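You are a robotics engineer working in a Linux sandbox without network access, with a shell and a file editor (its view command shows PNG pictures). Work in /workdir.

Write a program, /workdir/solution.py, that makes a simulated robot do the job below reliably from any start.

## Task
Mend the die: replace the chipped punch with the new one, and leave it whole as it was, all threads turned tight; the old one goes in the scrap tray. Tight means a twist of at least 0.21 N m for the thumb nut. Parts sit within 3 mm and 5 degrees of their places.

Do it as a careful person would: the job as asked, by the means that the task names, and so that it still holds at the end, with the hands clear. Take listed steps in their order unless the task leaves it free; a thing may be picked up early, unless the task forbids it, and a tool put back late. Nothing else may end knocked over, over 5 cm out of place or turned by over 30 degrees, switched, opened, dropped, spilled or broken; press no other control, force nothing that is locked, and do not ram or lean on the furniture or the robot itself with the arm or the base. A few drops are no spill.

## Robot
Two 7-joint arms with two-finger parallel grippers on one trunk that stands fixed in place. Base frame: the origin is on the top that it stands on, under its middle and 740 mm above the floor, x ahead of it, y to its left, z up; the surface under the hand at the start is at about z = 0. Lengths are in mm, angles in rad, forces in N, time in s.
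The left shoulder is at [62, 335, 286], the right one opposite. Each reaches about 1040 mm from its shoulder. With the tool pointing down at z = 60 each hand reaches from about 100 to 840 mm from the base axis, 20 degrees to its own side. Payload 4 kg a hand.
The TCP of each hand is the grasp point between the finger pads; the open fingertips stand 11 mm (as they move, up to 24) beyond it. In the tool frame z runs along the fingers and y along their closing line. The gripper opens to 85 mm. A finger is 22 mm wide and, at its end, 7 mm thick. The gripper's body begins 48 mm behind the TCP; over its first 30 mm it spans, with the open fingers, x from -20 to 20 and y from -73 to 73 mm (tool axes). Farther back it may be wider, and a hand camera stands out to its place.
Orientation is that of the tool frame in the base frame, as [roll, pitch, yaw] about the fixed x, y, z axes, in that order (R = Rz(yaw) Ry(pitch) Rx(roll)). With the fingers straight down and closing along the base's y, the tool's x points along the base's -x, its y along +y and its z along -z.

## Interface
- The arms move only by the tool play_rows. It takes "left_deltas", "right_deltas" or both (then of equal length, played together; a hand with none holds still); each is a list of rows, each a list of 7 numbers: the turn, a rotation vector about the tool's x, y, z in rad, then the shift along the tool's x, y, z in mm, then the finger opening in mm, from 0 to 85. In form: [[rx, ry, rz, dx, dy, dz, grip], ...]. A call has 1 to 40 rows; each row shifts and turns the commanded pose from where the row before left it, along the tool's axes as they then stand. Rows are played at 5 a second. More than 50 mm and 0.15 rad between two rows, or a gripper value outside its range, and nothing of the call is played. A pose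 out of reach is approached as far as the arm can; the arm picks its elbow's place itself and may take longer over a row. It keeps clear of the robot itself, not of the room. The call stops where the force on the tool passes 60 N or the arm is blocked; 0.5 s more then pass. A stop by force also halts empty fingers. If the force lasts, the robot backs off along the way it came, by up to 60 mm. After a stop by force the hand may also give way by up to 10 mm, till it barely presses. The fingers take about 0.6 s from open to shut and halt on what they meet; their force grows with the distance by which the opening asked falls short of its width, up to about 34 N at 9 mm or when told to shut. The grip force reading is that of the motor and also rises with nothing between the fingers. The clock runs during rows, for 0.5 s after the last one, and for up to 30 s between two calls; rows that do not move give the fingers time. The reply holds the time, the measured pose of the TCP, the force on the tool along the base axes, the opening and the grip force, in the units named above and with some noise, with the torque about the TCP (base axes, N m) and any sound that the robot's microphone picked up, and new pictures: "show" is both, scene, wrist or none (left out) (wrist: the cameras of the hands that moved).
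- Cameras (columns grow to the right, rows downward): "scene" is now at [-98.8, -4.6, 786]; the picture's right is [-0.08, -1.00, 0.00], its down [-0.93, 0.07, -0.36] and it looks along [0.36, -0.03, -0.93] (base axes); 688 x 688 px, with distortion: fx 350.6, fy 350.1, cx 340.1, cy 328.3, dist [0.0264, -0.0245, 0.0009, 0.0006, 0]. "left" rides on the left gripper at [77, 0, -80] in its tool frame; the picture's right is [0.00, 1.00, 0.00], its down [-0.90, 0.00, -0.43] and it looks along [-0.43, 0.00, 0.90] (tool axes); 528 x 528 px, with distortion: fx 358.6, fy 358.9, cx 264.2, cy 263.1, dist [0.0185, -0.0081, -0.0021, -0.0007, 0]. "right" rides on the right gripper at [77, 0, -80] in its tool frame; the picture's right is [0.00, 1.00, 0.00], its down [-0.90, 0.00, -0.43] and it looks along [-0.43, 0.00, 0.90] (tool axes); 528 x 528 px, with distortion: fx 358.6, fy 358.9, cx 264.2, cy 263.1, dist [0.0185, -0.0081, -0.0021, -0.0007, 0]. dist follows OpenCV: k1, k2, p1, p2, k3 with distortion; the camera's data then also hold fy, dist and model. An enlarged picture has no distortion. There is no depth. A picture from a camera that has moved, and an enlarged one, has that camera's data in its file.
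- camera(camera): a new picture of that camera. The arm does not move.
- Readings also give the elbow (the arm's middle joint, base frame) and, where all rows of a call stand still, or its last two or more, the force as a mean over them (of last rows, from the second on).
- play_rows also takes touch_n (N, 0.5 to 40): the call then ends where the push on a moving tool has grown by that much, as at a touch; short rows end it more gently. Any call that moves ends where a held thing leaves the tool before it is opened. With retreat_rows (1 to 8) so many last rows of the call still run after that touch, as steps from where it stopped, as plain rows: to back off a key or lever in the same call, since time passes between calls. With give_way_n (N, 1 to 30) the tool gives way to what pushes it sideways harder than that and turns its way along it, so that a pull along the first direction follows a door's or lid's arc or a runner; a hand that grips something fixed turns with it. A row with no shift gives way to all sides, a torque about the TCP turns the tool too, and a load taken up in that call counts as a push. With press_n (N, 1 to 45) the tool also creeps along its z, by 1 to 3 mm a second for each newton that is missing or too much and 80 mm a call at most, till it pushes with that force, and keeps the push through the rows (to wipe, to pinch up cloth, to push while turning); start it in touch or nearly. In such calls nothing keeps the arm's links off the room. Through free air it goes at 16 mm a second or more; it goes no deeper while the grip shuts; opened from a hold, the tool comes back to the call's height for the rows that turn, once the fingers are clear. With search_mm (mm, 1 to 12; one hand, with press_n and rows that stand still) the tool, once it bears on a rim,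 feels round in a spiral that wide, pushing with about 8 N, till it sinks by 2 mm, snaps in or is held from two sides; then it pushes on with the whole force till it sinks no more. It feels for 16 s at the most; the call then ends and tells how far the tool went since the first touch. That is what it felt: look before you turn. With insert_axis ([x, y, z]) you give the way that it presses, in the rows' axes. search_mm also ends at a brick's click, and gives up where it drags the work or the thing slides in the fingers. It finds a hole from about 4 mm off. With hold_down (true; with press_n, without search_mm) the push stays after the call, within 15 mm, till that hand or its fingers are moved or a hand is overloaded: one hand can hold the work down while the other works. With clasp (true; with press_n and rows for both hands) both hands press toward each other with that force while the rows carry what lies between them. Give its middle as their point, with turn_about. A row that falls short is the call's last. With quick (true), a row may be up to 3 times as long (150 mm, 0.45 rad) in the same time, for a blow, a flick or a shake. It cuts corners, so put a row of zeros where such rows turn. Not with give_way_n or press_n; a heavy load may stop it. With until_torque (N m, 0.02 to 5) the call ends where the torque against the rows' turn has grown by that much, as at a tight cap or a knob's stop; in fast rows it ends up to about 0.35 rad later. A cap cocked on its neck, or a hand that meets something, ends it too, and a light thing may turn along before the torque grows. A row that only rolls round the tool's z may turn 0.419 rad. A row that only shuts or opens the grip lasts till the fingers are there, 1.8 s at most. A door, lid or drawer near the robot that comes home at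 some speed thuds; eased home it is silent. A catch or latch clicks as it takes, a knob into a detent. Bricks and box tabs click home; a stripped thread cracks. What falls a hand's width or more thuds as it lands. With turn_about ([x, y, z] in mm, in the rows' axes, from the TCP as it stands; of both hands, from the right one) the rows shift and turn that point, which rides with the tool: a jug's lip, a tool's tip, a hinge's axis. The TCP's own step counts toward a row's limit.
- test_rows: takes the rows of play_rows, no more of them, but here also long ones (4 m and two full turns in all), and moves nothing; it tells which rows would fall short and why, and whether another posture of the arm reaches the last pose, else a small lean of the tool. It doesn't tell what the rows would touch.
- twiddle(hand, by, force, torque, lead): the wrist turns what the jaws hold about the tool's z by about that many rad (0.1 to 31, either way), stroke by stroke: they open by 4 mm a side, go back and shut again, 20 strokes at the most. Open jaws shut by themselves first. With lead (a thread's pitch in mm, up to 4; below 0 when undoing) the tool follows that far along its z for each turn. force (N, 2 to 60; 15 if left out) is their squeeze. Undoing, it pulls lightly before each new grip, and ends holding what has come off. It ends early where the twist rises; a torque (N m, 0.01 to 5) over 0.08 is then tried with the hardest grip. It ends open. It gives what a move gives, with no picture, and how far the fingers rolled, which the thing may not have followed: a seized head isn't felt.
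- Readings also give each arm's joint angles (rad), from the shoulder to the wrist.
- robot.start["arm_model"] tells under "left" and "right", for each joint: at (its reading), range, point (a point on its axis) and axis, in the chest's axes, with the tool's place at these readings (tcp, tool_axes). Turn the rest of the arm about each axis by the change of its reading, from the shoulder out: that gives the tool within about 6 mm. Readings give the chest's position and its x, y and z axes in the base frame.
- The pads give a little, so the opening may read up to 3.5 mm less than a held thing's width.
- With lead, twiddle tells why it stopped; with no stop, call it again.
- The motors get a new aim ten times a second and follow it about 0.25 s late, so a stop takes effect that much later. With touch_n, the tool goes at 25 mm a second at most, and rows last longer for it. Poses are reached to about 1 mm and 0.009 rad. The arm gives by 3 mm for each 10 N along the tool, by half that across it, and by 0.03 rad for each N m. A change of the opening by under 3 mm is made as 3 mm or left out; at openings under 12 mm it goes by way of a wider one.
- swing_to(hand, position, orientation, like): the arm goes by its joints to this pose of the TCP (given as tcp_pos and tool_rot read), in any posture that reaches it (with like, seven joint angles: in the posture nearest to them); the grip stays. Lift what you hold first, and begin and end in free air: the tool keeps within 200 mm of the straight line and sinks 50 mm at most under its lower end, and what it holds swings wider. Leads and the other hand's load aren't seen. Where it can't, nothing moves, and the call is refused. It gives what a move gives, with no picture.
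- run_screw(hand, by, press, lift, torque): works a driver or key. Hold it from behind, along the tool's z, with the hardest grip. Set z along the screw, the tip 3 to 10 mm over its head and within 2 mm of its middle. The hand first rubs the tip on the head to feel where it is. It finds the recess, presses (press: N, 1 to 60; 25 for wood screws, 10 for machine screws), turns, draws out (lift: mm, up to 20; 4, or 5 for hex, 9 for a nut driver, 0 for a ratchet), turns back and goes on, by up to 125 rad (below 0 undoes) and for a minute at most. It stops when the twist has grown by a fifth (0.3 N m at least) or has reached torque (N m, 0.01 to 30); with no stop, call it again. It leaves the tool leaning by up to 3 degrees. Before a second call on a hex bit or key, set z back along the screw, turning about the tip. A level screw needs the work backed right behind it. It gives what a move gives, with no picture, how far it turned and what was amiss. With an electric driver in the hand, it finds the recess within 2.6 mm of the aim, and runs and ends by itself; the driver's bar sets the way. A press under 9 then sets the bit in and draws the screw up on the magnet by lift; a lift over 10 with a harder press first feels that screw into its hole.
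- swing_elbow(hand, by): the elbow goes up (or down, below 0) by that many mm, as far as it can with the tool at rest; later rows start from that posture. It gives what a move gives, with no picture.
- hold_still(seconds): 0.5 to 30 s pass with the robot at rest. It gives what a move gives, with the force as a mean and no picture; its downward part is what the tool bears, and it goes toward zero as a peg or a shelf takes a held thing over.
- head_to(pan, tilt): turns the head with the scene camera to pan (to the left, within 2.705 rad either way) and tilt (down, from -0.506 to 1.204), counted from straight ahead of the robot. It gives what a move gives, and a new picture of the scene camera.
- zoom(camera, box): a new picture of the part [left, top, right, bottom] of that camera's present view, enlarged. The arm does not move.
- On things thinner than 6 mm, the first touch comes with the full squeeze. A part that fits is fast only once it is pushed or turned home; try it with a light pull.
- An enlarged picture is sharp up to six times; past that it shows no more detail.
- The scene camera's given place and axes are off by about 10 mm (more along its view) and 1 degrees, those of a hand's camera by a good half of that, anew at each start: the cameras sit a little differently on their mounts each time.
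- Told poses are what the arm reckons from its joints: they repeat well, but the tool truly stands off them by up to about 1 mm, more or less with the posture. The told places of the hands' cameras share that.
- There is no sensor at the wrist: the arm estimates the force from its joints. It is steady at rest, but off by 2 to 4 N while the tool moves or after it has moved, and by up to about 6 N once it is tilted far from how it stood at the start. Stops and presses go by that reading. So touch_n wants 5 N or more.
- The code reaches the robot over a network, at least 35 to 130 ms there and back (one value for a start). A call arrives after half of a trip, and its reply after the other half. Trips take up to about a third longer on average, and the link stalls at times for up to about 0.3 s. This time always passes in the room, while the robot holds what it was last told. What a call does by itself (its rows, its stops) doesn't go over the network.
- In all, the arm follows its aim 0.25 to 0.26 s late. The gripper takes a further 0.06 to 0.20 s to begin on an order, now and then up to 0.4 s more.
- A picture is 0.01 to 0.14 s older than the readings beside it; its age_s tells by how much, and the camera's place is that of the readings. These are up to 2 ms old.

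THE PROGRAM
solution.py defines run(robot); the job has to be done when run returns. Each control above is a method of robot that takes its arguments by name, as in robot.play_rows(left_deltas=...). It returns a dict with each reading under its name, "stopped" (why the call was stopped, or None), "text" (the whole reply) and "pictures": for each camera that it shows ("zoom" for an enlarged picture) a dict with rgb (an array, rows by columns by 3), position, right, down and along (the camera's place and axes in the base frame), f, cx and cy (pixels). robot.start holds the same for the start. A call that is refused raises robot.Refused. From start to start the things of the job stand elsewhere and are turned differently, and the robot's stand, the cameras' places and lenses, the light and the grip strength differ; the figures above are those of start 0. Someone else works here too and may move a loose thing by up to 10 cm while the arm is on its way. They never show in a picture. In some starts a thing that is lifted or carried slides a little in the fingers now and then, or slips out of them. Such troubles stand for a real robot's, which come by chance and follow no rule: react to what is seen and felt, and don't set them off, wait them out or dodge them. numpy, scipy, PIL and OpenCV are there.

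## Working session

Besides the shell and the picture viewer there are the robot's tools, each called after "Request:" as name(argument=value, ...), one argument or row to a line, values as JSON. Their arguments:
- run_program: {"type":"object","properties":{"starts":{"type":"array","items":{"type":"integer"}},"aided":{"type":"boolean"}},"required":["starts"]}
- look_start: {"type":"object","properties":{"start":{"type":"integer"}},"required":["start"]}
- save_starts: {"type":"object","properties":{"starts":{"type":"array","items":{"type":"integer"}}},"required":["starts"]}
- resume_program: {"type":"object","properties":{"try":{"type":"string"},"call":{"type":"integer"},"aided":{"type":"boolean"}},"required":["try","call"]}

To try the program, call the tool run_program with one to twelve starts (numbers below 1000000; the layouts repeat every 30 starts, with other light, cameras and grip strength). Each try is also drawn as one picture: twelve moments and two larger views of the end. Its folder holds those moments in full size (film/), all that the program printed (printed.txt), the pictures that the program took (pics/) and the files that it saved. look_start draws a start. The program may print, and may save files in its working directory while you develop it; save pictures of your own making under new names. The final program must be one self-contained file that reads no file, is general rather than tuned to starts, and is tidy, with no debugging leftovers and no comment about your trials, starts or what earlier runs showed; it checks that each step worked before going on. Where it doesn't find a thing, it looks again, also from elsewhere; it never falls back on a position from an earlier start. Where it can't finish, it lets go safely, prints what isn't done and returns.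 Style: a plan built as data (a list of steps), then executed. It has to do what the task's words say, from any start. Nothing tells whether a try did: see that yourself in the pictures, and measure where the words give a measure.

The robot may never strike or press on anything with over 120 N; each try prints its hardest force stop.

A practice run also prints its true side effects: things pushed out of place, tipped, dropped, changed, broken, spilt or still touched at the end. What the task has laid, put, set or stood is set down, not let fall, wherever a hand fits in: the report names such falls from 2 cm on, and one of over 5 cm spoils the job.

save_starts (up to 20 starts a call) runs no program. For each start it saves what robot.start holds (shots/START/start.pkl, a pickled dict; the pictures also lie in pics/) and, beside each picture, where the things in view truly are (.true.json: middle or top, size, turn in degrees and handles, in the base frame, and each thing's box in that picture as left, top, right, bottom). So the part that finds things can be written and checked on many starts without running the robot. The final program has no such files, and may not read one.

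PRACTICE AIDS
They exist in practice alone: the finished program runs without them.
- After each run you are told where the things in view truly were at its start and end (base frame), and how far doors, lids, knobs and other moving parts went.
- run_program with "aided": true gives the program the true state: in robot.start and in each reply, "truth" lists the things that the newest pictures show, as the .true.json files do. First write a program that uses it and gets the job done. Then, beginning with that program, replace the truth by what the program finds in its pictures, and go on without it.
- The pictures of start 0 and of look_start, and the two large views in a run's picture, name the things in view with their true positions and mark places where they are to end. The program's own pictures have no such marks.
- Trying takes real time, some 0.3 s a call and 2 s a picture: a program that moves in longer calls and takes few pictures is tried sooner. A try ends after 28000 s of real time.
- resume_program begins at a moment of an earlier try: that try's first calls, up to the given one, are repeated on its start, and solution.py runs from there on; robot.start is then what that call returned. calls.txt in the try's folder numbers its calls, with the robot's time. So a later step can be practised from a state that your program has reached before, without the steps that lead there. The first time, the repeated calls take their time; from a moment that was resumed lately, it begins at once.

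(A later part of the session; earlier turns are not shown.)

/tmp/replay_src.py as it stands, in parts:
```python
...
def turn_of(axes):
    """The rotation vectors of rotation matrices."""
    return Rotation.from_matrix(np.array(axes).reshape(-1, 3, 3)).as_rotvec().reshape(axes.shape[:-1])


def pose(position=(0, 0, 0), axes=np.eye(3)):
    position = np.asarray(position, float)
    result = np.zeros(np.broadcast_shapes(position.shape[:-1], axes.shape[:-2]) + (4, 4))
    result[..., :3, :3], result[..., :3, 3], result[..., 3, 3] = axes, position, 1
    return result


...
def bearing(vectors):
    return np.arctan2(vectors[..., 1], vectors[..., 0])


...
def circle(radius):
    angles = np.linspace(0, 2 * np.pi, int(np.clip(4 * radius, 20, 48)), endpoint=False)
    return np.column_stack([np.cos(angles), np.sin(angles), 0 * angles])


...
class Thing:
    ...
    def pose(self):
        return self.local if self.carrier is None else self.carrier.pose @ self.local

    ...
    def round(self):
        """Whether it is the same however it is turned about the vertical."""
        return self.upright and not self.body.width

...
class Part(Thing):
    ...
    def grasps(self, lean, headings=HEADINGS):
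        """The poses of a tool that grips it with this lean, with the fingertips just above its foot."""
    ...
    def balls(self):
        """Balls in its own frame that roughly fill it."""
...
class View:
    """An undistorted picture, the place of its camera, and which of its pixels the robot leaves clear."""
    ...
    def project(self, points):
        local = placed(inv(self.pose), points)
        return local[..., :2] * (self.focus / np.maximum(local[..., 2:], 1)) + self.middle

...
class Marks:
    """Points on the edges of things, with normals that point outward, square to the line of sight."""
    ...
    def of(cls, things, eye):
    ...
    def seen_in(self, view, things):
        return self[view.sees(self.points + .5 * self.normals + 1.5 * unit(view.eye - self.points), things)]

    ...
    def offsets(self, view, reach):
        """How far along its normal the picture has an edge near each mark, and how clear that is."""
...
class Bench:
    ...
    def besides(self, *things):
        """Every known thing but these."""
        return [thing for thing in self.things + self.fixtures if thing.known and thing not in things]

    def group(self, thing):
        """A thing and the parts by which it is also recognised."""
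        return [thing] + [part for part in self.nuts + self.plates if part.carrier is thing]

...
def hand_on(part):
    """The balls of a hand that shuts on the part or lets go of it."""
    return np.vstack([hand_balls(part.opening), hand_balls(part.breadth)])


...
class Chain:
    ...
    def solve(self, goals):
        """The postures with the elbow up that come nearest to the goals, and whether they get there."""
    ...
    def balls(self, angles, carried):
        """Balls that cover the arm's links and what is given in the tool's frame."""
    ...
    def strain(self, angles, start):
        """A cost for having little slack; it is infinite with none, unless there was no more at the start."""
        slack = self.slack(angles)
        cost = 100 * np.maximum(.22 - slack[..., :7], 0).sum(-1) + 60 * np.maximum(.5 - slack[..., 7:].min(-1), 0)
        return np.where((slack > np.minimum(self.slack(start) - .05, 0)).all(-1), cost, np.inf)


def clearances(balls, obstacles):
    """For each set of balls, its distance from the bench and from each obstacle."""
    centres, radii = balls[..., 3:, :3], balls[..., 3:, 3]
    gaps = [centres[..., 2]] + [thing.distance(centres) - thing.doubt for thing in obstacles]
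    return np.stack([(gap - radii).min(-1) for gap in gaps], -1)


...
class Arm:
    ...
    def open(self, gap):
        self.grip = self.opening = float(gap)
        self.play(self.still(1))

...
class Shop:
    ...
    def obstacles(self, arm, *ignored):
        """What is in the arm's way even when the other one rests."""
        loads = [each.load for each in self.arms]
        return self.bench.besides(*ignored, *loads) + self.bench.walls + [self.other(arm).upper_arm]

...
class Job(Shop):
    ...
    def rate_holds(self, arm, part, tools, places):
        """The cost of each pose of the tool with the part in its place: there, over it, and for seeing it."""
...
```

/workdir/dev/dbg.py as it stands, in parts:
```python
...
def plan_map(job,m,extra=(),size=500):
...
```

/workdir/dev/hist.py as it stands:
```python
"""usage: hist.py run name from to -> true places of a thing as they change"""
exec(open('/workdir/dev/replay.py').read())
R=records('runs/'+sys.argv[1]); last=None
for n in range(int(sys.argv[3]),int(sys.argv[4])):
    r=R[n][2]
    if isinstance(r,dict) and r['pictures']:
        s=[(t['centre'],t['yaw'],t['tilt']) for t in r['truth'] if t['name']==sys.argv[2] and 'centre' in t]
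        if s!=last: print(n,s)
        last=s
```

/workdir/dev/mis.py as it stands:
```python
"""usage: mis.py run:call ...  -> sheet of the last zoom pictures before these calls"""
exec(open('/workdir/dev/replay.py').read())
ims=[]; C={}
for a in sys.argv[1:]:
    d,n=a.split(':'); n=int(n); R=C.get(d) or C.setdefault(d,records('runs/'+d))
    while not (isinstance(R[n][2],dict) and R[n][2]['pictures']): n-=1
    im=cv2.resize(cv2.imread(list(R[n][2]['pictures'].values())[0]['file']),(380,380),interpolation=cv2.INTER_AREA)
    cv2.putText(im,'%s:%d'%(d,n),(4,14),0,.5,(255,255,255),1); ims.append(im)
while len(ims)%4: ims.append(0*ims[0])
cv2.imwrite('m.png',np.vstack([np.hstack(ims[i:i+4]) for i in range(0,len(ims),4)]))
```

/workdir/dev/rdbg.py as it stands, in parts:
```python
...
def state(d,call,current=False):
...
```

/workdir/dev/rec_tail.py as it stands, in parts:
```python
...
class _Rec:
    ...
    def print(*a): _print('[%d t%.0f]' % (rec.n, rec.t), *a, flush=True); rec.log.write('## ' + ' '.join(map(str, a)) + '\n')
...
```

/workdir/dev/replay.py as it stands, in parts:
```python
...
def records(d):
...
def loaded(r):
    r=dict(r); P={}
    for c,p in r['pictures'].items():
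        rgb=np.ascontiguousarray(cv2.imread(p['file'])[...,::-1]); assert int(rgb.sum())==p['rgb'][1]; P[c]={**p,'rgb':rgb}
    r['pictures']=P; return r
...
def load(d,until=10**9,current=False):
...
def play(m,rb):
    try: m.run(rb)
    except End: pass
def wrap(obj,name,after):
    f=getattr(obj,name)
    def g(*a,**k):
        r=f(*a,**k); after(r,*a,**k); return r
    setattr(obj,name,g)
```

View /workdir/m.png

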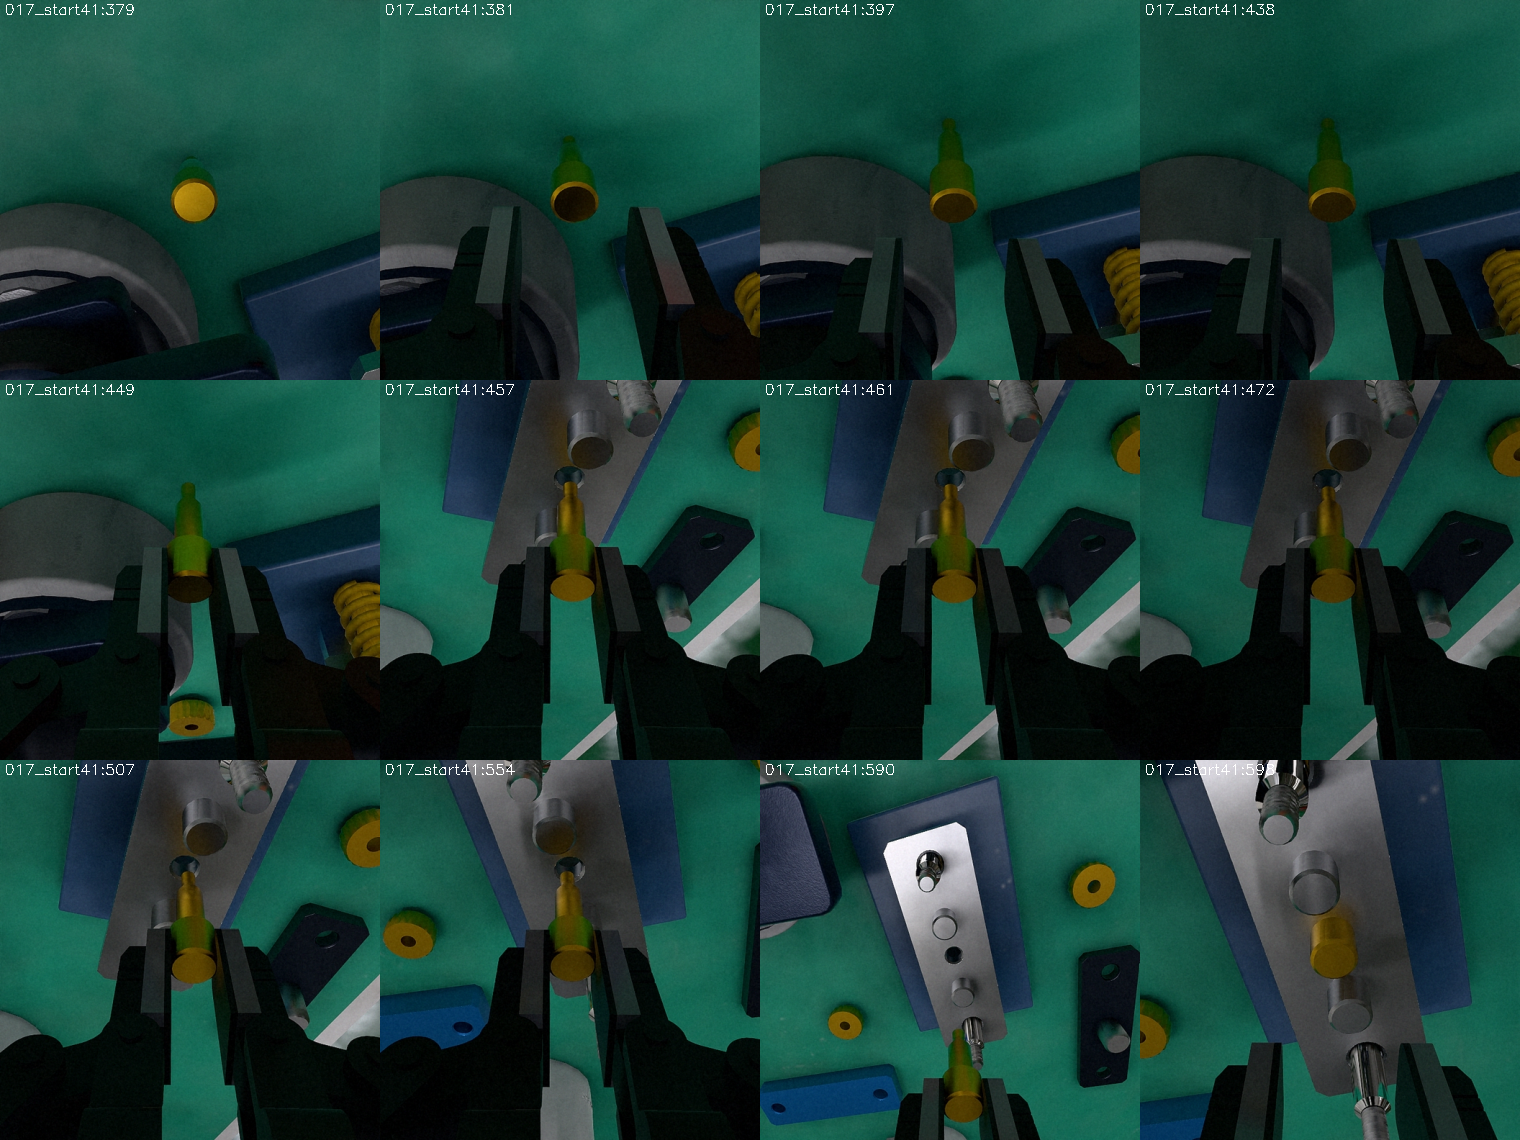

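```bash
cd /workdir; export OMP_NUM_THREADS=1 OPENBLAS_NUM_THREADS=1; cat > /tmp/t41.py <<'E'
exec(open('/workdir/dev/replay.py').read())
R=records('runs/017_start41'); last=None
for n in range(0,600):
    r=R[n][2]
    if isinstance(r,dict) and r['pictures']:
        s=[(t['name'],t['centre'],t['yaw'],t['tilt']) for t in r['truth'] if 'punch' in t['name'] and 'plate' not in t['name'] and 'chipped' not in t['name'] and 'centre' in t]
        if s!=last and s and (n<480 or n>590): print(n,s)
        last=s
E
python3 /tmp/t41.py | cut -c1-250 | head -50
```

```text
0 [('punch', [62.0, 50.0, 22.0], -178.0, 0)]
449 [('punch', [61.0, 50.0, 38.0], -178.0, 1)]
454 [('punch', [121.0, -70.0, 168.0], -143.0, 1)]
457 [('punch', [123.0, -70.0, 98.0], -143.0, 1)]
461 [('punch', [123.0, -70.0, 97.0], -143.0, 2)]
468 [('punch', [123.0, -70.0, 98.0], -144.0, 1)]
472 [('punch', [122.0, -70.0, 98.0], -144.0, 3)]
479 [('punch', [122.0, -71.0, 98.0], -143.0, 1)]
593 [('punch', [123.0, -71.0, 96.0], -178.0, 1)]
598 [('punch', [123.0, -71.0, 62.0], -179.0, 0)]
```

```bash
cd /workdir; export OMP_NUM_THREADS=1 OPENBLAS_NUM_THREADS=1; awk '/## put back the shank/,/## screw the first/' runs/017_start50/log.txt | grep "feel<lower\|##\|feel<straddle" | cut -c1-135 | sed 's/play_rows .play<//'; python3 dev/hist.py 017_start50 'shank plate' 400 725 | head -40 | tr '\n' ' '; python3 dev/hist.py 017_start50 'backing plate' 400 725; python3 dev/mis.py 017_start50:420 017_start50:426 017_start50:440 017_start50:444 017_start50:452 017_start50:500 017_start50:700 017_start50:723
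```

```text
## put back the shank plate
427 t761.6 R1697 feel<straddle<take] l [200.2, -320.6, 24.3] rot [-3.14, -0.0, 0.79] F [-1.2, 0.5, 2.0] tz -0.11 gap 57
449 t793.6 R1752 feel<lower<put] l [136.1, -138.7, 118.7] rot [3.14, 0.01, -2.68] F [-0.1, -1.1, -4.2] tz -0.12 gap 44.
456 t803.4 R1778 feel<lower<put] l [135.8, -138.4, 119.4] rot [3.14, 0.01, -2.67] F [0.6, -2.8, -2.8] tz -0.04 gap 44.0
460 t810.2 R1796 feel<lower<put] l [135.2, -138.6, 119.2] rot [3.14, 0.01, -2.67] F [0.2, -3.0, -2.0] tz -0.08 gap 44.0
467 t820.1 R1818 feel<lower<put] l [136.3, -138.0, 119.1] rot [-3.14, 0.01, -2.68] F [-1.6, -0.4, -2.3] tz 0.0 gap 44.0
474 t830.0 R1842 feel<lower<put] l [135.2, -138.0, 119.3] rot [-3.14, 0.01, -2.67] F [0.9, -1.6, -1.6] tz -0.12 gap 44.
479 t837.9 R1862 feel<lower<put] l [136.0, -138.9, 119.0] rot [3.14, 0.0, -2.68] F [0.0, -1.1, -2.1] tz -0.02 gap 44.0 
483 t844.7 R1887 feel<lower<put] l [134.5, -138.8, 119.8] rot [-3.14, 0.01, -2.68] F [0.2, -1.9, -3.6] tz -0.04 gap 44.
488 t852.5 R1908 feel<lower<put] l [137.1, -137.6, 119.3] rot [3.14, 0.01, -2.68] F [-1.2, -2.4, -3.7] tz -0.16 gap 44.
494 t861.3 R1933 feel<lower<put] l [134.7, -138.7, 119.4] rot [3.14, 0.01, -2.68] F [-0.2, -0.9, 0.2] tz -0.04 gap 44.0
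498 t868.4 R1954 feel<lower<put] l [137.3, -138.9, 118.1] rot [3.14, -0.0, -2.68] F [-0.7, -2.4, -4.5] tz -0.08 gap 44.
502 t875.1 R1965 feel<lower<put] l [135.4, -139.7, 119.6] rot [3.14, 0.04, -2.68] F [-0.7, -1.2, -2.9] tz -0.12 gap 44.
509 t884.7 R1989 feel<lower<put] l [135.6, -137.4, 119.8] rot [3.14, 0.04, -2.67] F [-0.5, -2.3, -1.7] tz -0.11 gap 44.
##   the shank plate does not go down
525 t901.2 R2018 feel<lower<put] l [135.6, -139.1, 119.4] rot [3.14, 0.02, -2.67] F [-0.9, -1.4, -3.5] tz 0.02 gap 44.0
529 t908.0 R2032 feel<lower<put] l [135.8, -138.6, 119.0] rot [3.14, 0.03, -2.67] F [0.7, -0.1, -2.8] tz -0.12 gap 44.0
536 t918.0 R2050 feel<lower<put] l [135.2, -139.4, 119.1] rot [3.14, 0.03, -2.67] F [-1.5, -1.4, -3.8] tz -0.12 gap 44.
543 t927.9 R2072 feel<lower<put] l [135.7, -138.5, 118.7] rot [3.14, 0.04, -2.67] F [-0.7, -1.4, -2.4] tz -0.08 gap 44.
550 t937.9 R2099 feel<lower<put] l [135.2, -138.3, 118.9] rot [-3.14, 0.04, -2.67] F [-0.5, -1.6, -3.1] tz -0.14 gap 44
555 t945.6 R2120 feel<lower<put] l [135.6, -139.3, 119.3] rot [3.14, 0.04, -2.66] F [-0.8, -0.6, -2.9] tz -0.13 gap 44.
560 t951.5 R2133 feel<lower<put] l [133.7, -139.5, 136.8] rot [3.14, 0.04, -2.67] F [2.0, -1.0, -5.5] tz -0.11 gap 44.0
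565 t958.9 R2151 feel<lower<put] l [136.4, -138.2, 119.3] rot [3.14, 0.05, -2.67] F [-1.2, -2.9, -2.9] tz -0.19 gap 44.
569 t965.5 R2176 feel<lower<put] l [134.1, -138.5, 120.6] rot [3.14, 0.04, -2.67] F [-1.8, -3.4, -3.1] tz -0.1 gap 44.0
576 t975.4 R2198 feel<lower<put] l [135.8, -138.7, 119.0] rot [3.14, 0.05, -2.68] F [0.1, -0.2, -2.6] tz -0.09 gap 44.0
580 t982.1 R2210 feel<lower<put] l [134.8, -139.2, 119.3] rot [3.14, 0.05, -2.67] F [-0.4, -1.2, -4.9] tz -0.08 gap 44.
584 t988.7 R2230 feel<lower<put] l [135.3, -137.7, 120.2] rot [3.13, 0.05, -2.67] F [-0.8, -2.4, -3.3] tz -0.15 gap 44.
##   the shank plate does not go down
602 t1007.6 R2264 feel<lower<put] l [135.8, -138.8, 119.2] rot [3.14, 0.05, -2.67] F [-1.5, -1.7, -3.2] tz -0.07 gap 44
609 t1017.5 R2283 feel<lower<put] l [134.9, -138.6, 119.2] rot [3.14, 0.06, -2.67] F [-0.1, -1.3, -3.9] tz -0.22 gap 44
616 t1027.2 R2301 feel<lower<put] l [133.6, -138.8, 119.7] rot [3.14, 0.06, -2.67] F [0.6, -0.8, -2.1] tz -0.16 gap 44.
620 t1034.2 R2319 feel<lower<put] l [135.9, -138.3, 119.4] rot [3.14, 0.06, -2.67] F [-2.2, -0.5, -3.8] tz -0.04 gap 44
624 t1041.0 R2339 feel<lower<put] l [135.2, -137.9, 119.3] rot [3.14, 0.06, -2.67] F [-0.7, 1.4, -1.6] tz -0.08 gap 44.
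629 t1048.9 R2357 feel<lower<put] l [135.4, -139.1, 119.1] rot [-3.14, 0.05, -2.68] F [-0.2, -0.3, -3.6] tz -0.08 gap 4
633 t1055.6 R2378 feel<lower<put] l [133.6, -138.9, 120.1] rot [3.14, 0.06, -2.67] F [0.7, -2.8, -2.8] tz -0.15 gap 44.
640 t1065.2 R2396 feel<lower<put] l [135.9, -138.0, 119.2] rot [3.14, 0.06, -2.67] F [-1.6, -0.6, -2.3] tz -0.08 gap 44
644 t1070.3 R2409 feel<lower<put] l [133.5, -138.7, 135.2] rot [3.14, 0.06, -2.67] F [0.3, -2.3, -3.5] tz -0.25 gap 44.
648 t1076.5 R2423 feel<lower<put] l [136.4, -138.4, 119.2] rot [3.13, 0.03, -2.67] F [0.3, -0.7, -3.1] tz 0.01 gap 44.0
653 t1084.2 R2439 feel<lower<put] l [134.9, -139.1, 119.6] rot [3.14, 0.04, -2.67] F [-2.3, -1.5, -3.8] tz -0.17 gap 44
657 t1091.3 R2461 feel<lower<put] l [135.4, -137.4, 118.1] rot [3.14, 0.04, -2.67] F [-0.2, -2.4, -4.7] tz -0.09 gap 44
##   the shank plate does not go down
675 t1115.0 R2499 feel<lower<put] l [-20.1, -158.7, 24.8] rot [3.14, -0.0, -1.82] F [-1.1, -1.4, -0.9] tz -0.08 gap 44.
701 t1148.6 R2535 feel<straddle<take] l [-20.1, -160.3, 24.1] rot [-3.14, 0.0, -1.83] F [1.1, -2.0, 2.1] tz -0.06 gap 5
720 t1172.7 R2576 feel<lower<put] l [134.9, -139.3, 112.4] rot [3.14, 0.0, -2.7] F [-1.2, -0.6, -0.8] tz 0.0 gap 44.0 g
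## screw the first nut on tight
405 [([199.0, -318.0, 18.0], -134.0, 0)] 432 [([200.0, -319.0, 34.0], -135.0, 0)] 439 [([100.0, -80.0, 164.0], 30.0, 0)] 442 [([136.0, -142.0, 163.0], 26.0, 0)] 444 [([134.0, -138.0, 138.0], 27.0, 0)] 451 [([135.0, -139.0, 139.0], 26.0, 0)] 458 [([133.0, -138.0, 138.0], 27.0, 0)] 462 [([133.0, -139.0, 138.0], 27.0, 0)] 469 [([134.0, -138.0, 138.0], 26.0, 0)] 476 [([133.0, -137.0, 138.0], 27.0, 0)] 481 [([135.0, -139.0, 139.0], 27.0, 0)] 485 [([132.0, -139.0, 138.0], 27.0, 0)] 490 [([136.0, -138.0, 139.0], 27.0, 0)] 496 [([132.0, -139.0, 138.0], 27.0, 0)] 500 [([136.0, -139.0, 139.0], 27.0, 2)] 504 [([134.0, -140.0, 138.0], 26.0, 0)] 512 [([135.0, -137.0, 168.0], 27.0, 0)] 517 [([100.0, -78.0, 164.0], 30.0, 2)] 520 [([134.0, -138.0, 164.0], 27.0, 1)] 522 [([134.0, -138.0, 138.0], 27.0, 0)] 527 [([134.0, -139.0, 138.0], 27.0, 0)] 531 [([134.0, -138.0, 138.0], 27.0, 0)] 538 [([133.0, -139.0, 138.0], 27.0, 0)] 545 [([135.0, -138.0, 138.0], 27.0, 0)] 552 [([133.0, -138.0, 138.0], 27.0, 0)] 557 [([135.0, -139.0, 138.0], 27.0, 0)] 562 [([132.0, -140.0, 139.0], 27.0, 0)] 567 [([136.0, -137.0, 138.0], 27.0, 0)] 571 [([133.0, -137.0, 138.0], 27.0, 0)] 578 [([135.0, -138.0, 138.0], 27.0, 0)] 582 [([134.0, -140.0, 139.0], 27.0, 0)] 587 [([134.0, -137.0, 168.0], 27.0, 1)] 592 [([100.0, -78.0, 163.0], 30.0, 2)] 595 [([135.0, -137.0, 163.0], 27.0, 0)] 597 [([133.0, -138.0, 139.0], 27.0, 0)] 604 [([134.0, -138.0, 138.0], 27.0, 0)] 618 [([133.0, -139.0, 138.0], 27.0, 0)] 622 [([135.0, -138.0, 138.0], 27.0, 0)] 626 [([134.0, -137.0, 138.0], 27.0, 1)] 631 [([134.0, -139.0, 138.0], 27.0, 1)] 405 [([102.0, -80.0, 151.0], 30.0, 1)]
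408 [([136.0, -140.0, 151.0], 26.0, 1)]
410 [([135.0, -139.0, 128.0], 25.0, 0)]
415 [([135.0, -139.0, 79.0], 25.0, 0)]
458 [([135.0, -139.0, 79.0], 26.0, 0)]
660 [([135.0, -138.0, 79.0], 26.0, 0)]
```

View /workdir/m.png

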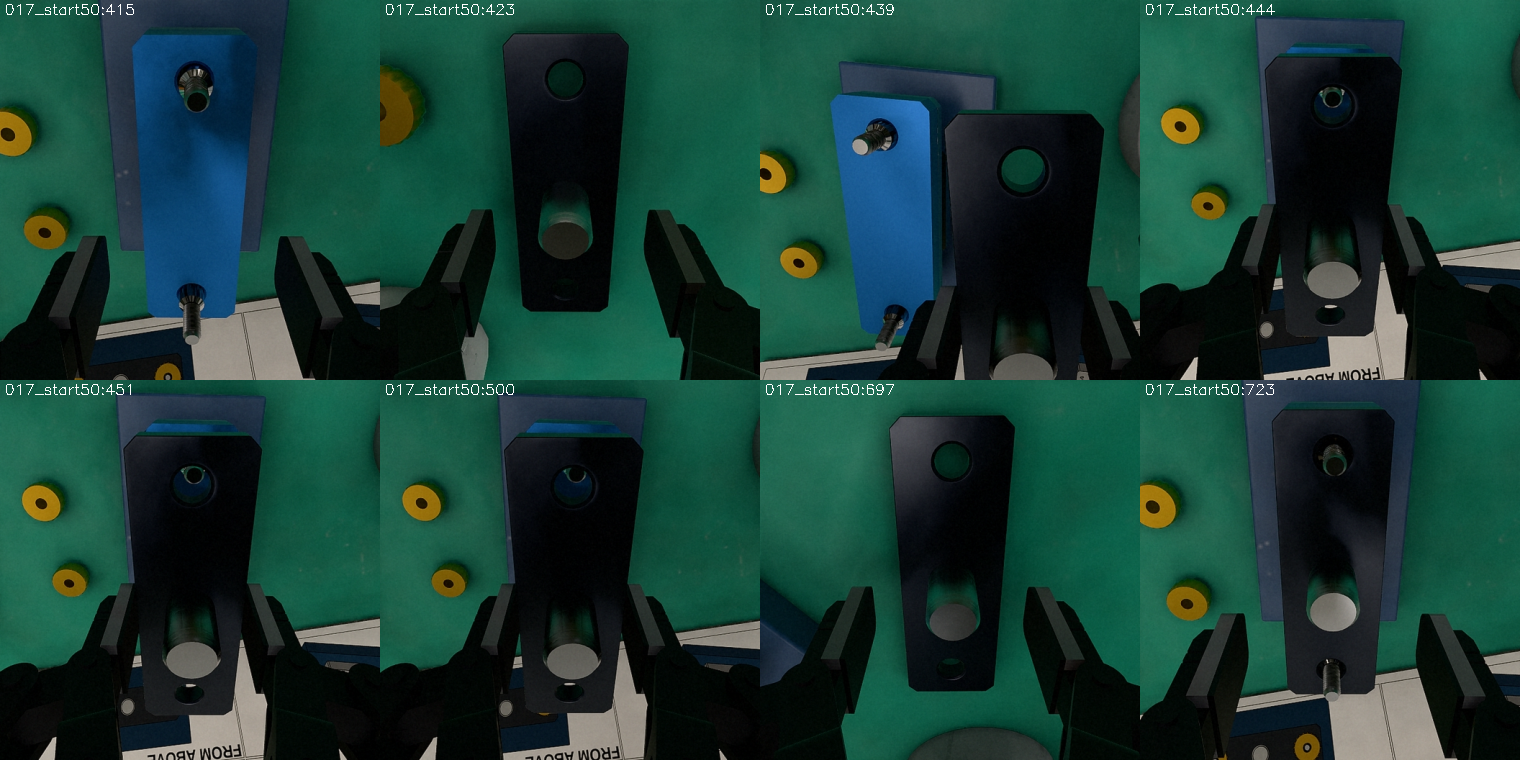

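```bash
cd /workdir; export OMP_NUM_THREADS=1 OPENBLAS_NUM_THREADS=1; cat > /tmp/t50.py <<'E'
exec(open('/workdir/dev/replay.py').read())
m,rb=load('/workdir/runs/017_start50',until=725); m.print=lambda *a:None
def yaw(p): return np.degrees(m.bearing(p[:3,0]))
def a(r,job,arm,*k):
    if rb.n>380 and (rb.n<470 or rb.n>690): print(rb.n,'hold',arm.load.name[:5],arm.load.local[:3,3],np.degrees(m.turn_of(arm.load.local[:3,:3].T@np.diag([1,-1,-1.]) if arm.load.local[0,0]>0 else arm.load.local[:3,:3].T@np.diag([-1,1,-1.]))),'die %.2f'%yaw(job.bench.die.pose),job.bench.die.pose[:3,3])
def b(r,job,arm,t):
    if t is job.bench.die: print(rb.n,'die %.2f'%yaw(t.pose),t.pose[:3,3],arm.name,[(x['centre'],x['yaw']) for x in rb.truth if x['name']=='die base'])
wrap(m.Job,'check_hold',a); wrap(m.Shop,'locate',b)
play(m,rb)
E
python3 /tmp/t50.py
```

```text
50 die 24.85 [ 135.76 -139.66    0.  ] left [([135.0, -138.0, 57.0], 25.0)]
137 die 25.32 [ 135.72 -139.5     0.  ] left [([135.0, -138.0, 57.0], 25.0)]
226 die 25.04 [ 136.62 -139.18    0.  ] left [([135.0, -138.0, 57.0], 25.0)]
264 die 25.03 [ 136.7  -139.39    0.  ] left [([135.0, -138.0, 57.0], 25.0)]
322 die 25.15 [ 135.65 -139.22    0.  ] right [([135.0, -139.0, 57.0], 25.0)]
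373 die 25.27 [ 137.08 -141.      0.  ] left [([135.0, -139.0, 57.0], 25.0)]
399 hold backi [-0.12 -0.93 23.77] [-0.35 -0.38  0.02] die 25.27 [ 137.08 -141.      0.  ]
405 die 25.21 [ 136.73 -140.52    0.  ] left [([135.0, -139.0, 57.0], 25.0)]
408 hold backi [-0.55 -1.37 27.18] [-0.3  -1.62  0.18] die 25.21 [ 136.73 -140.52    0.  ]
410 hold backi [-0.91 -1.02 27.53] [-0.24 -1.48  0.19] die 25.21 [ 136.73 -140.52    0.  ]
432 hold shank [ 0.25  1.31 24.01] [-0.08 -0.42  0.11] die 25.21 [ 136.73 -140.52    0.  ]
439 die 26.42 [ 136.03 -139.2     0.  ] left [([135.0, -139.0, 57.0], 25.0)]
442 hold shank [-0.2  -1.01 23.71] [ 0.05 -0.23  0.27] die 26.42 [ 136.03 -139.2     0.  ]
444 hold shank [ 0.02 -0.75 24.37] [ 0.13 -0.39  0.28] die 26.42 [ 136.03 -139.2     0.  ]
451 hold shank [ 0.05 -1.22 24.01] [ 0.18 -0.7   0.34] die 26.42 [ 136.03 -139.2     0.  ]
458 hold shank [-0.19 -1.2  23.95] [ 0.15 -0.42  0.42] die 26.42 [ 136.03 -139.2     0.  ]
462 hold shank [ 0.03 -1.04 24.35] [ 0.16 -0.4   0.41] die 26.42 [ 136.03 -139.2     0.  ]
469 hold shank [-0.04 -1.06 24.13] [ 0.13 -0.31  0.39] die 26.42 [ 136.03 -139.2     0.  ]
517 die 26.69 [ 135.81 -139.2     0.  ] left [([135.0, -138.0, 57.0], 25.0)]
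592 die 26.69 [ 135.69 -138.98    0.  ] left [([135.0, -138.0, 57.0], 25.0)]
706 hold shank [-0.3  -0.71 24.13] [ 0.07 -0.2   0.05] die 25.04 [ 136.65 -140.81    0.  ]
712 die 25.26 [ 136.69 -139.87    0.  ] left [([135.0, -138.0, 57.0], 25.0)]
715 hold shank [-1.57 -1.05 23.53] [ 0.16 -0.17  0.01] die 25.26 [ 136.69 -139.87    0.  ]
717 hold shank [-1.42 -1.06 23.6 ] [ 0.18 -0.21  0.1 ] die 25.26 [ 136.69 -139.87    0.  ]
```

```bash
cd /workdir; export OMP_NUM_THREADS=1 OPENBLAS_NUM_THREADS=1; sed -n '/^def draw/,/^def sheet/p' dev/vlib.py; cat > /tmp/t50b.py <<'E'
exec(open('/workdir/dev/replay.py').read())
m,rb=load('/workdir/runs/017_start50',until=440); m.print=lambda *a:None
box={}
def b(r,job,arm,t):
    if rb.n==439:
        v=r; g=job.bench.group(t); o=job.bench.besides(*g)
        im=np.clip(v.rgb*1.8,0,255).astype(np.uint8); im=cv2.resize(im,None,fx=2,fy=2)
        M=m.Marks.of([t],v.eye).seen_in(v,g+o); miss,cl=M.offsets(v,1.5)
        for p,q,c in zip(v.project(M.points),v.project(M.points+miss[:,None]*M.normals),cl):
            cv2.circle(im,tuple((2*p+.5).astype(int)),2,(255,0,0),-1); cv2.circle(im,tuple((2*q+.5).astype(int)),1,(255,255,0) if c>.2 else (0,0,255),-1)
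        cv2.imwrite('m.png',im[...,::-1]); print(im.shape,len(M))
wrap(m.Shop,'locate',b)
play(m,rb)
E
python3 /tmp/t50b.py
```

```text
def draw(v,things,others=(),k=1,mask=True):
    im=np.ascontiguousarray(cv2.resize(v.rgb,None,fx=k,fy=k,interpolation=cv2.INTER_CUBIC).clip(0,255).astype(np.uint8))
    if mask:
        c=cv2.resize(v.clear.astype(np.uint8),None,fx=k,fy=k,interpolation=cv2.INTER_NEAREST)
        im[cv2.morphologyEx(c,cv2.MORPH_GRADIENT,np.ones((2,2)))>0]=(0,255,255)
    things=list(things)
    if things:
      m=Marks.of(things,v.eye).seen_in(v,things+list(others))
      if len(m):
        miss,cl=m.offsets(v,1.5); sl=max(.6,v.pixel_size(m.points.mean(0)))
        for p,e,c in zip(v.project(m.points),miss,cl):
            cv2.circle(im,tuple(np.int32(((p+.5)*k-.5)*16)),16,(255,0,255) if abs(e)<sl and c>.2 else (255,255,255),-1,cv2.LINE_AA,4)
    return im
def sheet(ims,cols,f='/workdir/m.png'):
(1056, 1056, 3) 75
```

View /workdir/m.png

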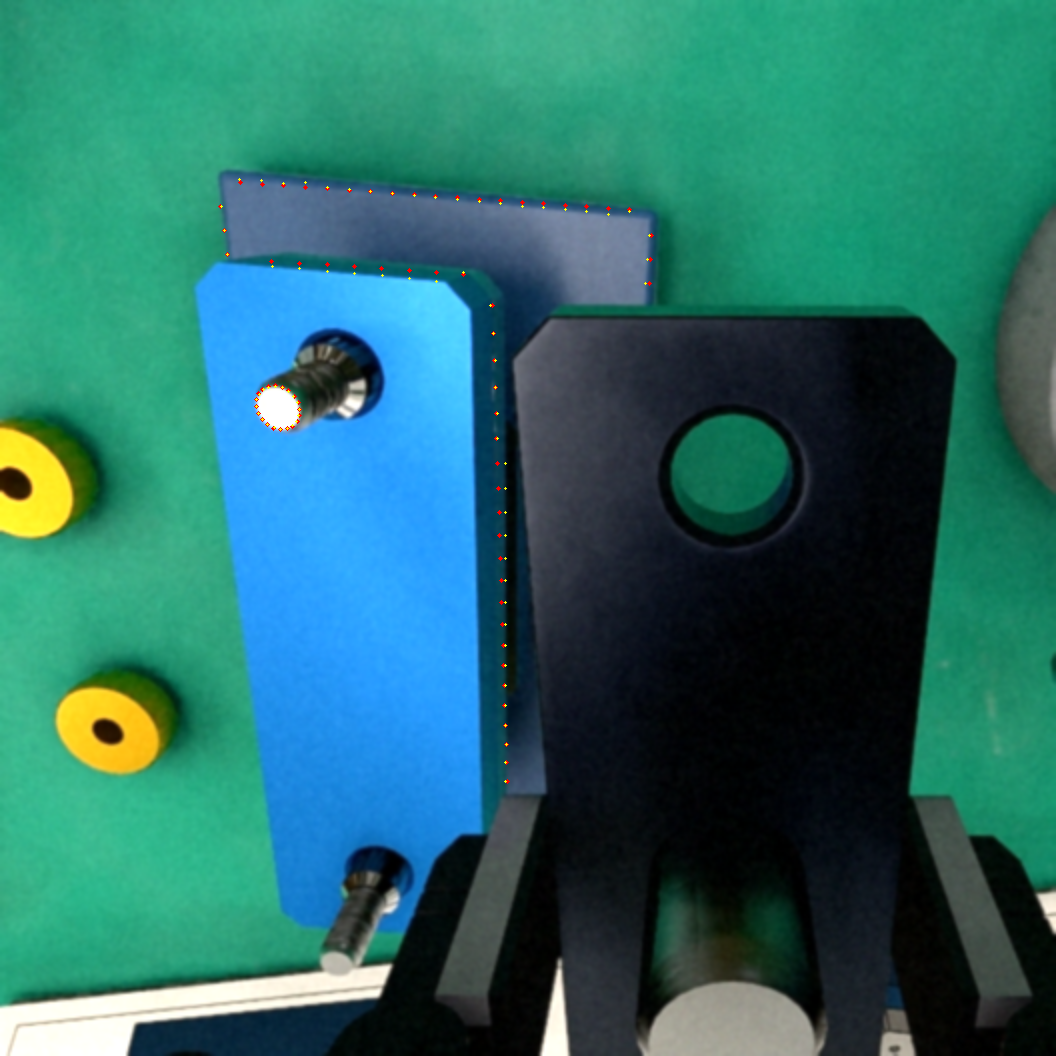

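```bash
cd /workdir; export OMP_NUM_THREADS=1 OPENBLAS_NUM_THREADS=1; awk '/## lift off the backing/,/## put the chipped/' runs/017_start74/log.txt | grep -v test_rows| cut -c1-150 | sed 's/play_rows .play<//' | sed -n 22,62p; python3 dev/hist.py 017_start74 'backing plate' 392 470; python3 dev/hist.py 017_start74 'punch' 0 560;  sed -n '/^def plan_map/,/^def until/p;/^def why/,/^if __name/p' dev/dbg.py
```

```text
415 t661.2 R1934 swing_to [swing<travel<get_over<put] l [-118.7, -379.2, 170.9] rot [-3.14, -0.26, -2.09] F [-1.4, 0.2, -1.3] tz 0.23 gap 43.9 gf 43.1
417 t663.5 R1939 swing_to [swing<travel<travel<look_below] l [-128.4, -289.2, 170.0] rot [3.14, -0.34, -2.35] F [-1.1, 0.0, -0.9] tz 0.18 gap 43.9 gf 
419 t664.6 R1941 follow<move<travel] l [-128.3, -288.9, 160.9] rot [3.14, -0.35, -2.36] F [-0.2, 0.0, -0.7] tz 0.21 gap 43.9 gf 42.8  
420 t664.6 R1942 zoom [view<look_below<put<bring] left [0, 0, 528, 528]  
421 t665.8 R1944 follow<move<travel] l [-128.2, -289.2, 169.6] rot [3.14, -0.35, -2.36] F [-0.8, -0.3, -0.9] tz 0.17 gap 43.9 gf 43.1 
422 t668.0 R1948 swing_to [swing<travel<travel<look_below] l [-118.3, -378.8, 170.6] rot [3.14, -0.26, -2.09] F [0.6, -0.6, -0.3] tz 0.06 gap 43.9 gf 
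424 t668.0 R1949 zoom [view<check_hold<lower<put] left [15, 46, 496, 527]  
425 t670.2 R1954 approach<lower<put] l [-118.6, -379.4, 141.0] rot [3.14, -0.26, -2.09] F [0.0, -0.1, 0.0] tz 0.15 gap 43.9 gf 42.5  
426 t670.2 R1954 zoom [view<check_hold<lower<put] left [16, 46, 497, 527]  
427 t671.2 R1956 follow<move<align] l [-118.6, -379.5, 141.3] rot [3.14, -0.26, -2.09] F [0.0, -0.1, 0.0] tz 0.15 gap 43.9 gf 42.8  
428 t672.0 R1958 follow<move<align] l [-118.6, -379.5, 141.3] rot [3.14, -0.26, -2.09] F [0.0, -0.2, 0.0] tz 0.15 gap 43.9 gf 42.8  
429 t672.7 R1959 follow<move<align] l [-118.6, -379.5, 141.3] rot [3.14, -0.26, -2.09] F [0.0, -0.2, 0.0] tz 0.17 gap 43.9 gf 42.8  
430 t673.5 R1960 follow<move<align] l [-118.6, -379.5, 141.3] rot [3.14, -0.26, -2.09] F [0.0, -0.1, -0.1] tz 0.17 gap 43.9 gf 42.5  
431 t683.5 R1976 feel<lower<put] l [-118.5, -379.1, 134.9] rot [3.14, -0.26, -2.09] F [0.0, -0.1, -1.1] tz 0.11 gap 43.9 gf 42.9  
432 t688.5 R1981 feel<lower<put] l [-118.5, -379.1, 134.9] rot [3.14, -0.26, -2.09] F [0.0, -0.1, -1.1] tz 0.12 gap 43.9 gf 42.6  
433 t689.2 R1983 follow<move<lower] l [-118.5, -379.1, 134.9] rot [3.14, -0.26, -2.09] F [0.0, -0.1, -1.1] tz 0.11 gap 43.9 gf 42.8  
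434 t689.2 R1983 zoom [view<check_hold<lower<put] left [17, 47, 497, 527]  
435 t690.2 R1985 follow<move<align] l [-118.5, -379.1, 134.9] rot [3.14, -0.26, -2.09] F [0.0, -0.1, -1.0] tz 0.11 gap 43.9 gf 42.8  
436 t691.0 R1986 follow<move<align] l [-118.5, -379.1, 134.9] rot [3.14, -0.26, -2.09] F [-0.1, 0.0, -1.0] tz 0.11 gap 43.9 gf 43.0  
437 t691.8 R1987 follow<move<align] l [-118.5, -379.1, 134.9] rot [3.14, -0.26, -2.09] F [-0.1, -0.1, -1.1] tz 0.11 gap 43.9 gf 42.8  
438 t692.5 R1988 follow<move<align] l [-118.5, -379.1, 134.9] rot [3.14, -0.26, -2.09] F [-0.1, -0.1, -1.1] tz 0.12 gap 43.9 gf 42.8  
439 t701.1 R2002 feel<lower<put] l [-118.5, -379.1, 134.9] rot [3.14, -0.26, -2.09] F [0.0, -0.1, -1.1] tz 0.11 gap 43.9 gf 42.4  
440 t705.5 R2008 feel<lower<put] l [-118.5, -379.1, 134.9] rot [3.14, -0.26, -2.09] F [-0.1, -0.1, -1.1] tz 0.11 gap 43.9 gf 42.5  
441 t706.3 R2009 follow<move<lower] l [-118.5, -379.1, 134.9] rot [3.14, -0.26, -2.09] F [-0.1, 0.0, -1.1] tz 0.12 gap 43.9 gf 42.9  
##   the backing plate does not go down
442 t708.8 R2013 feel<recover] l [-119.1, -379.4, 175.6] rot [3.14, -0.26, -2.09] F [1.0, 0.5, -2.0] tz -0.02 gap 43.9 gf 42.6  
443 t708.8 R2014 zoom [view<check_hold<put<bring] left [18, 47, 498, 527]  
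444 swing_to REFUSED it found no way there; nothing moved
445 t712.4 R2019 swing_to [swing<travel<get_over<put] l [-137.1, -339.6, 172.3] rot [-3.14, -0.26, -2.61] F [0.4, 0.0, 0.0] tz 0.12 gap 43.9 gf 43.4  
447 t714.8 R2022 swing_to [swing<travel<get_over<put] l [-118.0, -378.3, 172.4] rot [-3.14, -0.26, -2.1] F [-0.4, 0.8, -1.1] tz 0.17 gap 43.9 gf 42.7 
449 t717.5 R2026 swing_to [swing<travel<get_over<put] l [-33.7, -104.9, 386.1] rot [-3.14, -0.0, -2.12] F [-0.7, -0.1, -0.6] tz 0.16 gap 43.9 gf 42.5 
450 t721.3 R2033 swing_to [swing<travel<get_over<put] l [161.8, -104.7, 386.2] rot [-3.14, -0.0, -2.69] F [-1.1, 1.3, -0.9] tz 0.08 gap 43.9 gf 43.0  
451 t725.0 R2040 swing_to [swing<travel<get_over<put] l [339.5, -21.1, 386.0] rot [-3.14, -0.0, 3.01] F [-1.8, -1.0, -1.1] tz 0.04 gap 43.9 gf 42.7  
452 t726.9 R2043 swing_to [swing<travel<get_over<put] l [271.8, 8.2, 267.8] rot [-3.12, -0.14, 3.04] F [-0.9, -0.1, -0.9] tz 0.2 gap 43.9 gf 42.3  
453 t728.8 R2047 swing_to [swing<travel<get_over<put] l [182.3, 78.7, 172.4] rot [-3.14, -0.26, -3.14] F [-1.9, 0.0, 0.3] tz 0.13 gap 43.9 gf 42.8  
455 t731.1 R2051 swing_to [swing<travel<travel<look_below] l [180.0, 10.3, 172.4] rot [-3.14, -0.0, -3.14] F [-1.2, 1.2, -1.4] tz 0.04 gap 43.9 gf 42.
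457 t731.1 R2052 zoom [view<look_below<put<bring] left [0, 0, 528, 528]  
458 t733.5 R2056 swing_to [swing<travel<travel<look_below] l [182.3, 79.0, 172.7] rot [-3.14, -0.26, -3.14] F [-1.0, 0.1, -1.2] tz 0.02 gap 43.9 gf 42
460 t733.5 R2057 zoom [view<check_hold<lower<put] left [18, 49, 496, 527]  
461 t739.8 R2067 approach<lower<put] l [183.4, 78.8, 38.2] rot [-3.14, -0.26, -3.14] F [-0.1, 0.0, 0.4] tz 0.03 gap 43.9 gf 42.9  
462 t739.8 R2067 zoom [view<check_hold<lower<put] left [15, 46, 496, 527]  
392 [([21.0, -149.0, 79.0], 98.0, 0)]
409 [([20.0, -149.0, 136.0], 98.0, 0)]
420 [([-131.0, -292.0, 144.0], 45.0, 5)]
424 [([-119.0, -381.0, 154.0], 60.0, 0)]
426 [([-120.0, -382.0, 124.0], 60.0, 1)]
434 [([-119.0, -382.0, 117.0], 60.0, 1)]
443 [([-120.0, -382.0, 158.0], 60.0, 1)]
457 [([182.0, 11.0, 155.0], 0.0, 15)]
460 [([179.0, 79.0, 155.0], 0.0, 0)]
462 [([180.0, 79.0, 21.0], 0.0, 0)]
467 [([180.0, 80.0, 9.0], 0.0, 0)]
0 [([-14.0, 156.0, 6.0], -55.0, 83)]
def plan_map(job,m,extra=(),size=500):
    b=job.bench; k=size/1300; im=np.full((size,size,3),255,np.uint8)
    P=lambda p:tuple(np.int32([(650-p[1])*k,(850-p[0])*k]).tolist())
    for c in FLOOR_PLAN[b.free][::3]: cv2.circle(im,P(c),1,(200,240,200),-1)
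    for t,col in[(t,(0,0,0)) for t in b.besides()+b.walls+[b.top]]:
        for s in t.solids:
            pts=np.array([[-1,-1,0],[1,-1,0],[1,1,0],[-1,1,0]])*[s.length/2,s.width/2,0] if s.width else circle(9)*s.length/2
            cv2.polylines(im,[np.array([P(p) for p in placed(t.pose,pts+[s.x,s.y,min(s.top,50) if t is b.top else s.top])])],True,col)
    for a in job.arms:
        for x in a.balls(): cv2.circle(im,P(x),int(x[3]*k),(255,0,0) if a.name=='left' else(0,0,255))
    for T in extra: cv2.line(im,P(T[:3,3]),P(T[:3,3]+77*T[:3,0]),(255,0,255),2); cv2.circle(im,P(T[:3,3]),3,(255,0,255),-1)
    return im
def until(seed,n=1,trouble=0):
def why(arm,goals,obs,ends=None,n=2):
    c=arm.chain; start=arm.pose; car=arm.carried(); least=arm.leeway(car,obs); names=['bench']+[t.name for t in obs]
    print(' ',arm.name,'q',arm.angles,'at',start[:3,3],'ngoals',len(goals),'load',arm.load and arm.load.name)
    for goal in goals[:n]:
        print('  goal',goal[:3,3],'lean %.2f'%np.arccos(-goal[2,2].clip(-1,1)),'q',c.solve(goal)[0]); out_=[]
        for level in sorted({max(l,min(start[2,3],goal[2,3])) for l in LEVELS}):
            out,over=(raised(e,max(level-e[2,3],0)) for e in(start,goal)); up,down=line(start,out,20),np.concatenate([[over],line(over,goal,20)])
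            rise,fall=c.trail(arm.angles,up),c.trail(c.solve(over)[0],down)
            if len(rise)<len(up) or len(fall)<len(down): out_.append('%d short'%level); continue
            hops=c.hops(rise[-1],fall[0],0); r=[]
            for nm,P in(('rise',rise),('swing',np.vstack(np.linspace(hops[:-1],hops[1:],16,axis=1))),('fall',fall)):
                g=clearances(c.balls(P,car),obs)-least
                if np.isinf(c.strain(P,arm.angles)).any(): r.append(nm+':strain')
                if g.min()<=0: r.append('%s:%s%.0f'%(nm,names[g.min(0).argmin()],g.min()))
            out_.append('%d %s'%(level,','.join(r) or 'OK'))
        print('    ',' | '.join(out_))
if __name__=='__main__':
```

```bash
cd /workdir; export OMP_NUM_THREADS=1 OPENBLAS_NUM_THREADS=1; cat > /tmp/t74.py <<'E'
exec(open('/workdir/dev/rdbg.py').read())
m,job,rb,fr=state('017_start74',496)
b=job.bench; p=b.new_punch
print(p.pose[:3,3],p.pose[:3,2],p.doubt)
import dill
E
cat > /tmp/t74.py <<'E'
exec(open('/workdir/dev/rdbg.py').read())
m,job,rb,fr=state('017_start74',496)
b=job.bench; p=b.new_punch
print(p.pose[:3,3],p.pose[:3,2],p.doubt)
for t in b.besides(): print(t.name,t.pose[:3,3],t.doubt)
for arm in job.arms:
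  for lean in m.LEANS:
    G=p.grasps(lean); q,ok=arm.chain.solve(G); obs=job.obstacles(arm,p); names=['bench']+[t.name for t in obs]
    g=m.clearances(arm.chain.balls(q,m.hand_on(p)),obs); s=arm.chain.strain(q,arm.angles)
    print(arm.name,round(np.degrees(lean)),[(bool(o),'strain' if np.isinf(x) else '',names[k.argmin()],round(k.min())) for o,x,k in zip(ok,s,g)],job.rate_holds(arm,p,G,np.broadcast_to(p.pose,G.shape)))
v=m.View(loaded(records('runs/017_start74')[514][2])['pictures']['zoom'],job.head,np.zeros((0,4))) if 0 else None
cv2.imwrite('m.png',m.plan_map(job,m,size=800)[...,::-1])
E
python3 /tmp/t74.py
```

```text
halt 496   no hold brings the new punch there
[  6.47 156.84   2.5 ] [-0.99 -0.    0.13] 1
die [  19.53 -148.7     0.  ] 1
leaflet [-176.78   -7.32  132.5 ] 10
scrap tray [183.55 -70.07   0.  ] 1
rack [ 24.27 106.67  -0.  ] 25
first nut [ 139.53 -200.53   -0.  ] 1
second nut [ -60.23 -260.07    0.  ] 1
shank plate [ 219.85 -260.95   -0.  ] 1
backing plate [179.61  80.    -0.  ] 1
chipped punch [182.5  -94.61   4.  ] 1
new punch [  6.47 156.84   2.5 ] 1
mast [0. 0. 0.] 3
pole [  5.   0. 102.] 5
column [  59.9 -330.     0. ] 3
column [ 59.9 330.    0. ] 3
left 0 [(True, 'strain', 'rack', -3), (True, 'strain', 'rack', -3)] [inf inf]
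left 15 [(True, 'strain', 'rack', -12), (True, 'strain', 'rack', -1)] [inf inf]
left -15 [(True, 'strain', 'rack', -1), (True, 'strain', 'rack', -12)] [inf inf]
left 30 [(True, 'strain', 'rack', -22), (True, '', 'rack', -2)] [inf inf]
left -30 [(True, '', 'leaflet', -9), (True, 'strain', 'rack', -22)] [inf inf]
left 45 [(True, 'strain', 'rack', -33), (True, 'strain', 'leaflet', -53)] [inf inf]
left -45 [(True, '', 'leaflet', -53), (True, 'strain', 'rack', -33)] [inf inf]
left 60 [(True, 'strain', 'rack', -41), (True, 'strain', 'leaflet', -79)] [inf inf]
left -60 [(True, '', 'leaflet', -79), (True, '', 'rack', -41)] [inf inf]
right 0 [(True, '', 'rack', -3), (True, '', 'rack', -3)] [inf inf]
right 15 [(True, '', 'rack', -12), (True, '', 'pole', -50)] [inf inf]
right -15 [(True, '', 'pole', -50), (True, '', 'rack', -12)] [inf inf]
right 30 [(True, '', 'rack', -22), (True, '', 'pole', -36)] [inf inf]
right -30 [(True, '', 'pole', -36), (True, '', 'rack', -22)] [inf inf]
right 45 [(True, '', 'rack', -33), (True, '', 'leaflet', -53)] [inf inf]
right -45 [(True, '', 'leaflet', -53), (True, '', 'rack', -33)] [inf inf]
right 60 [(True, '', 'rack', -41), (True, '', 'leaflet', -79)] [inf inf]
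right -60 [(True, '', 'leaflet', -79), (True, '', 'rack', -41)] [inf inf]
```

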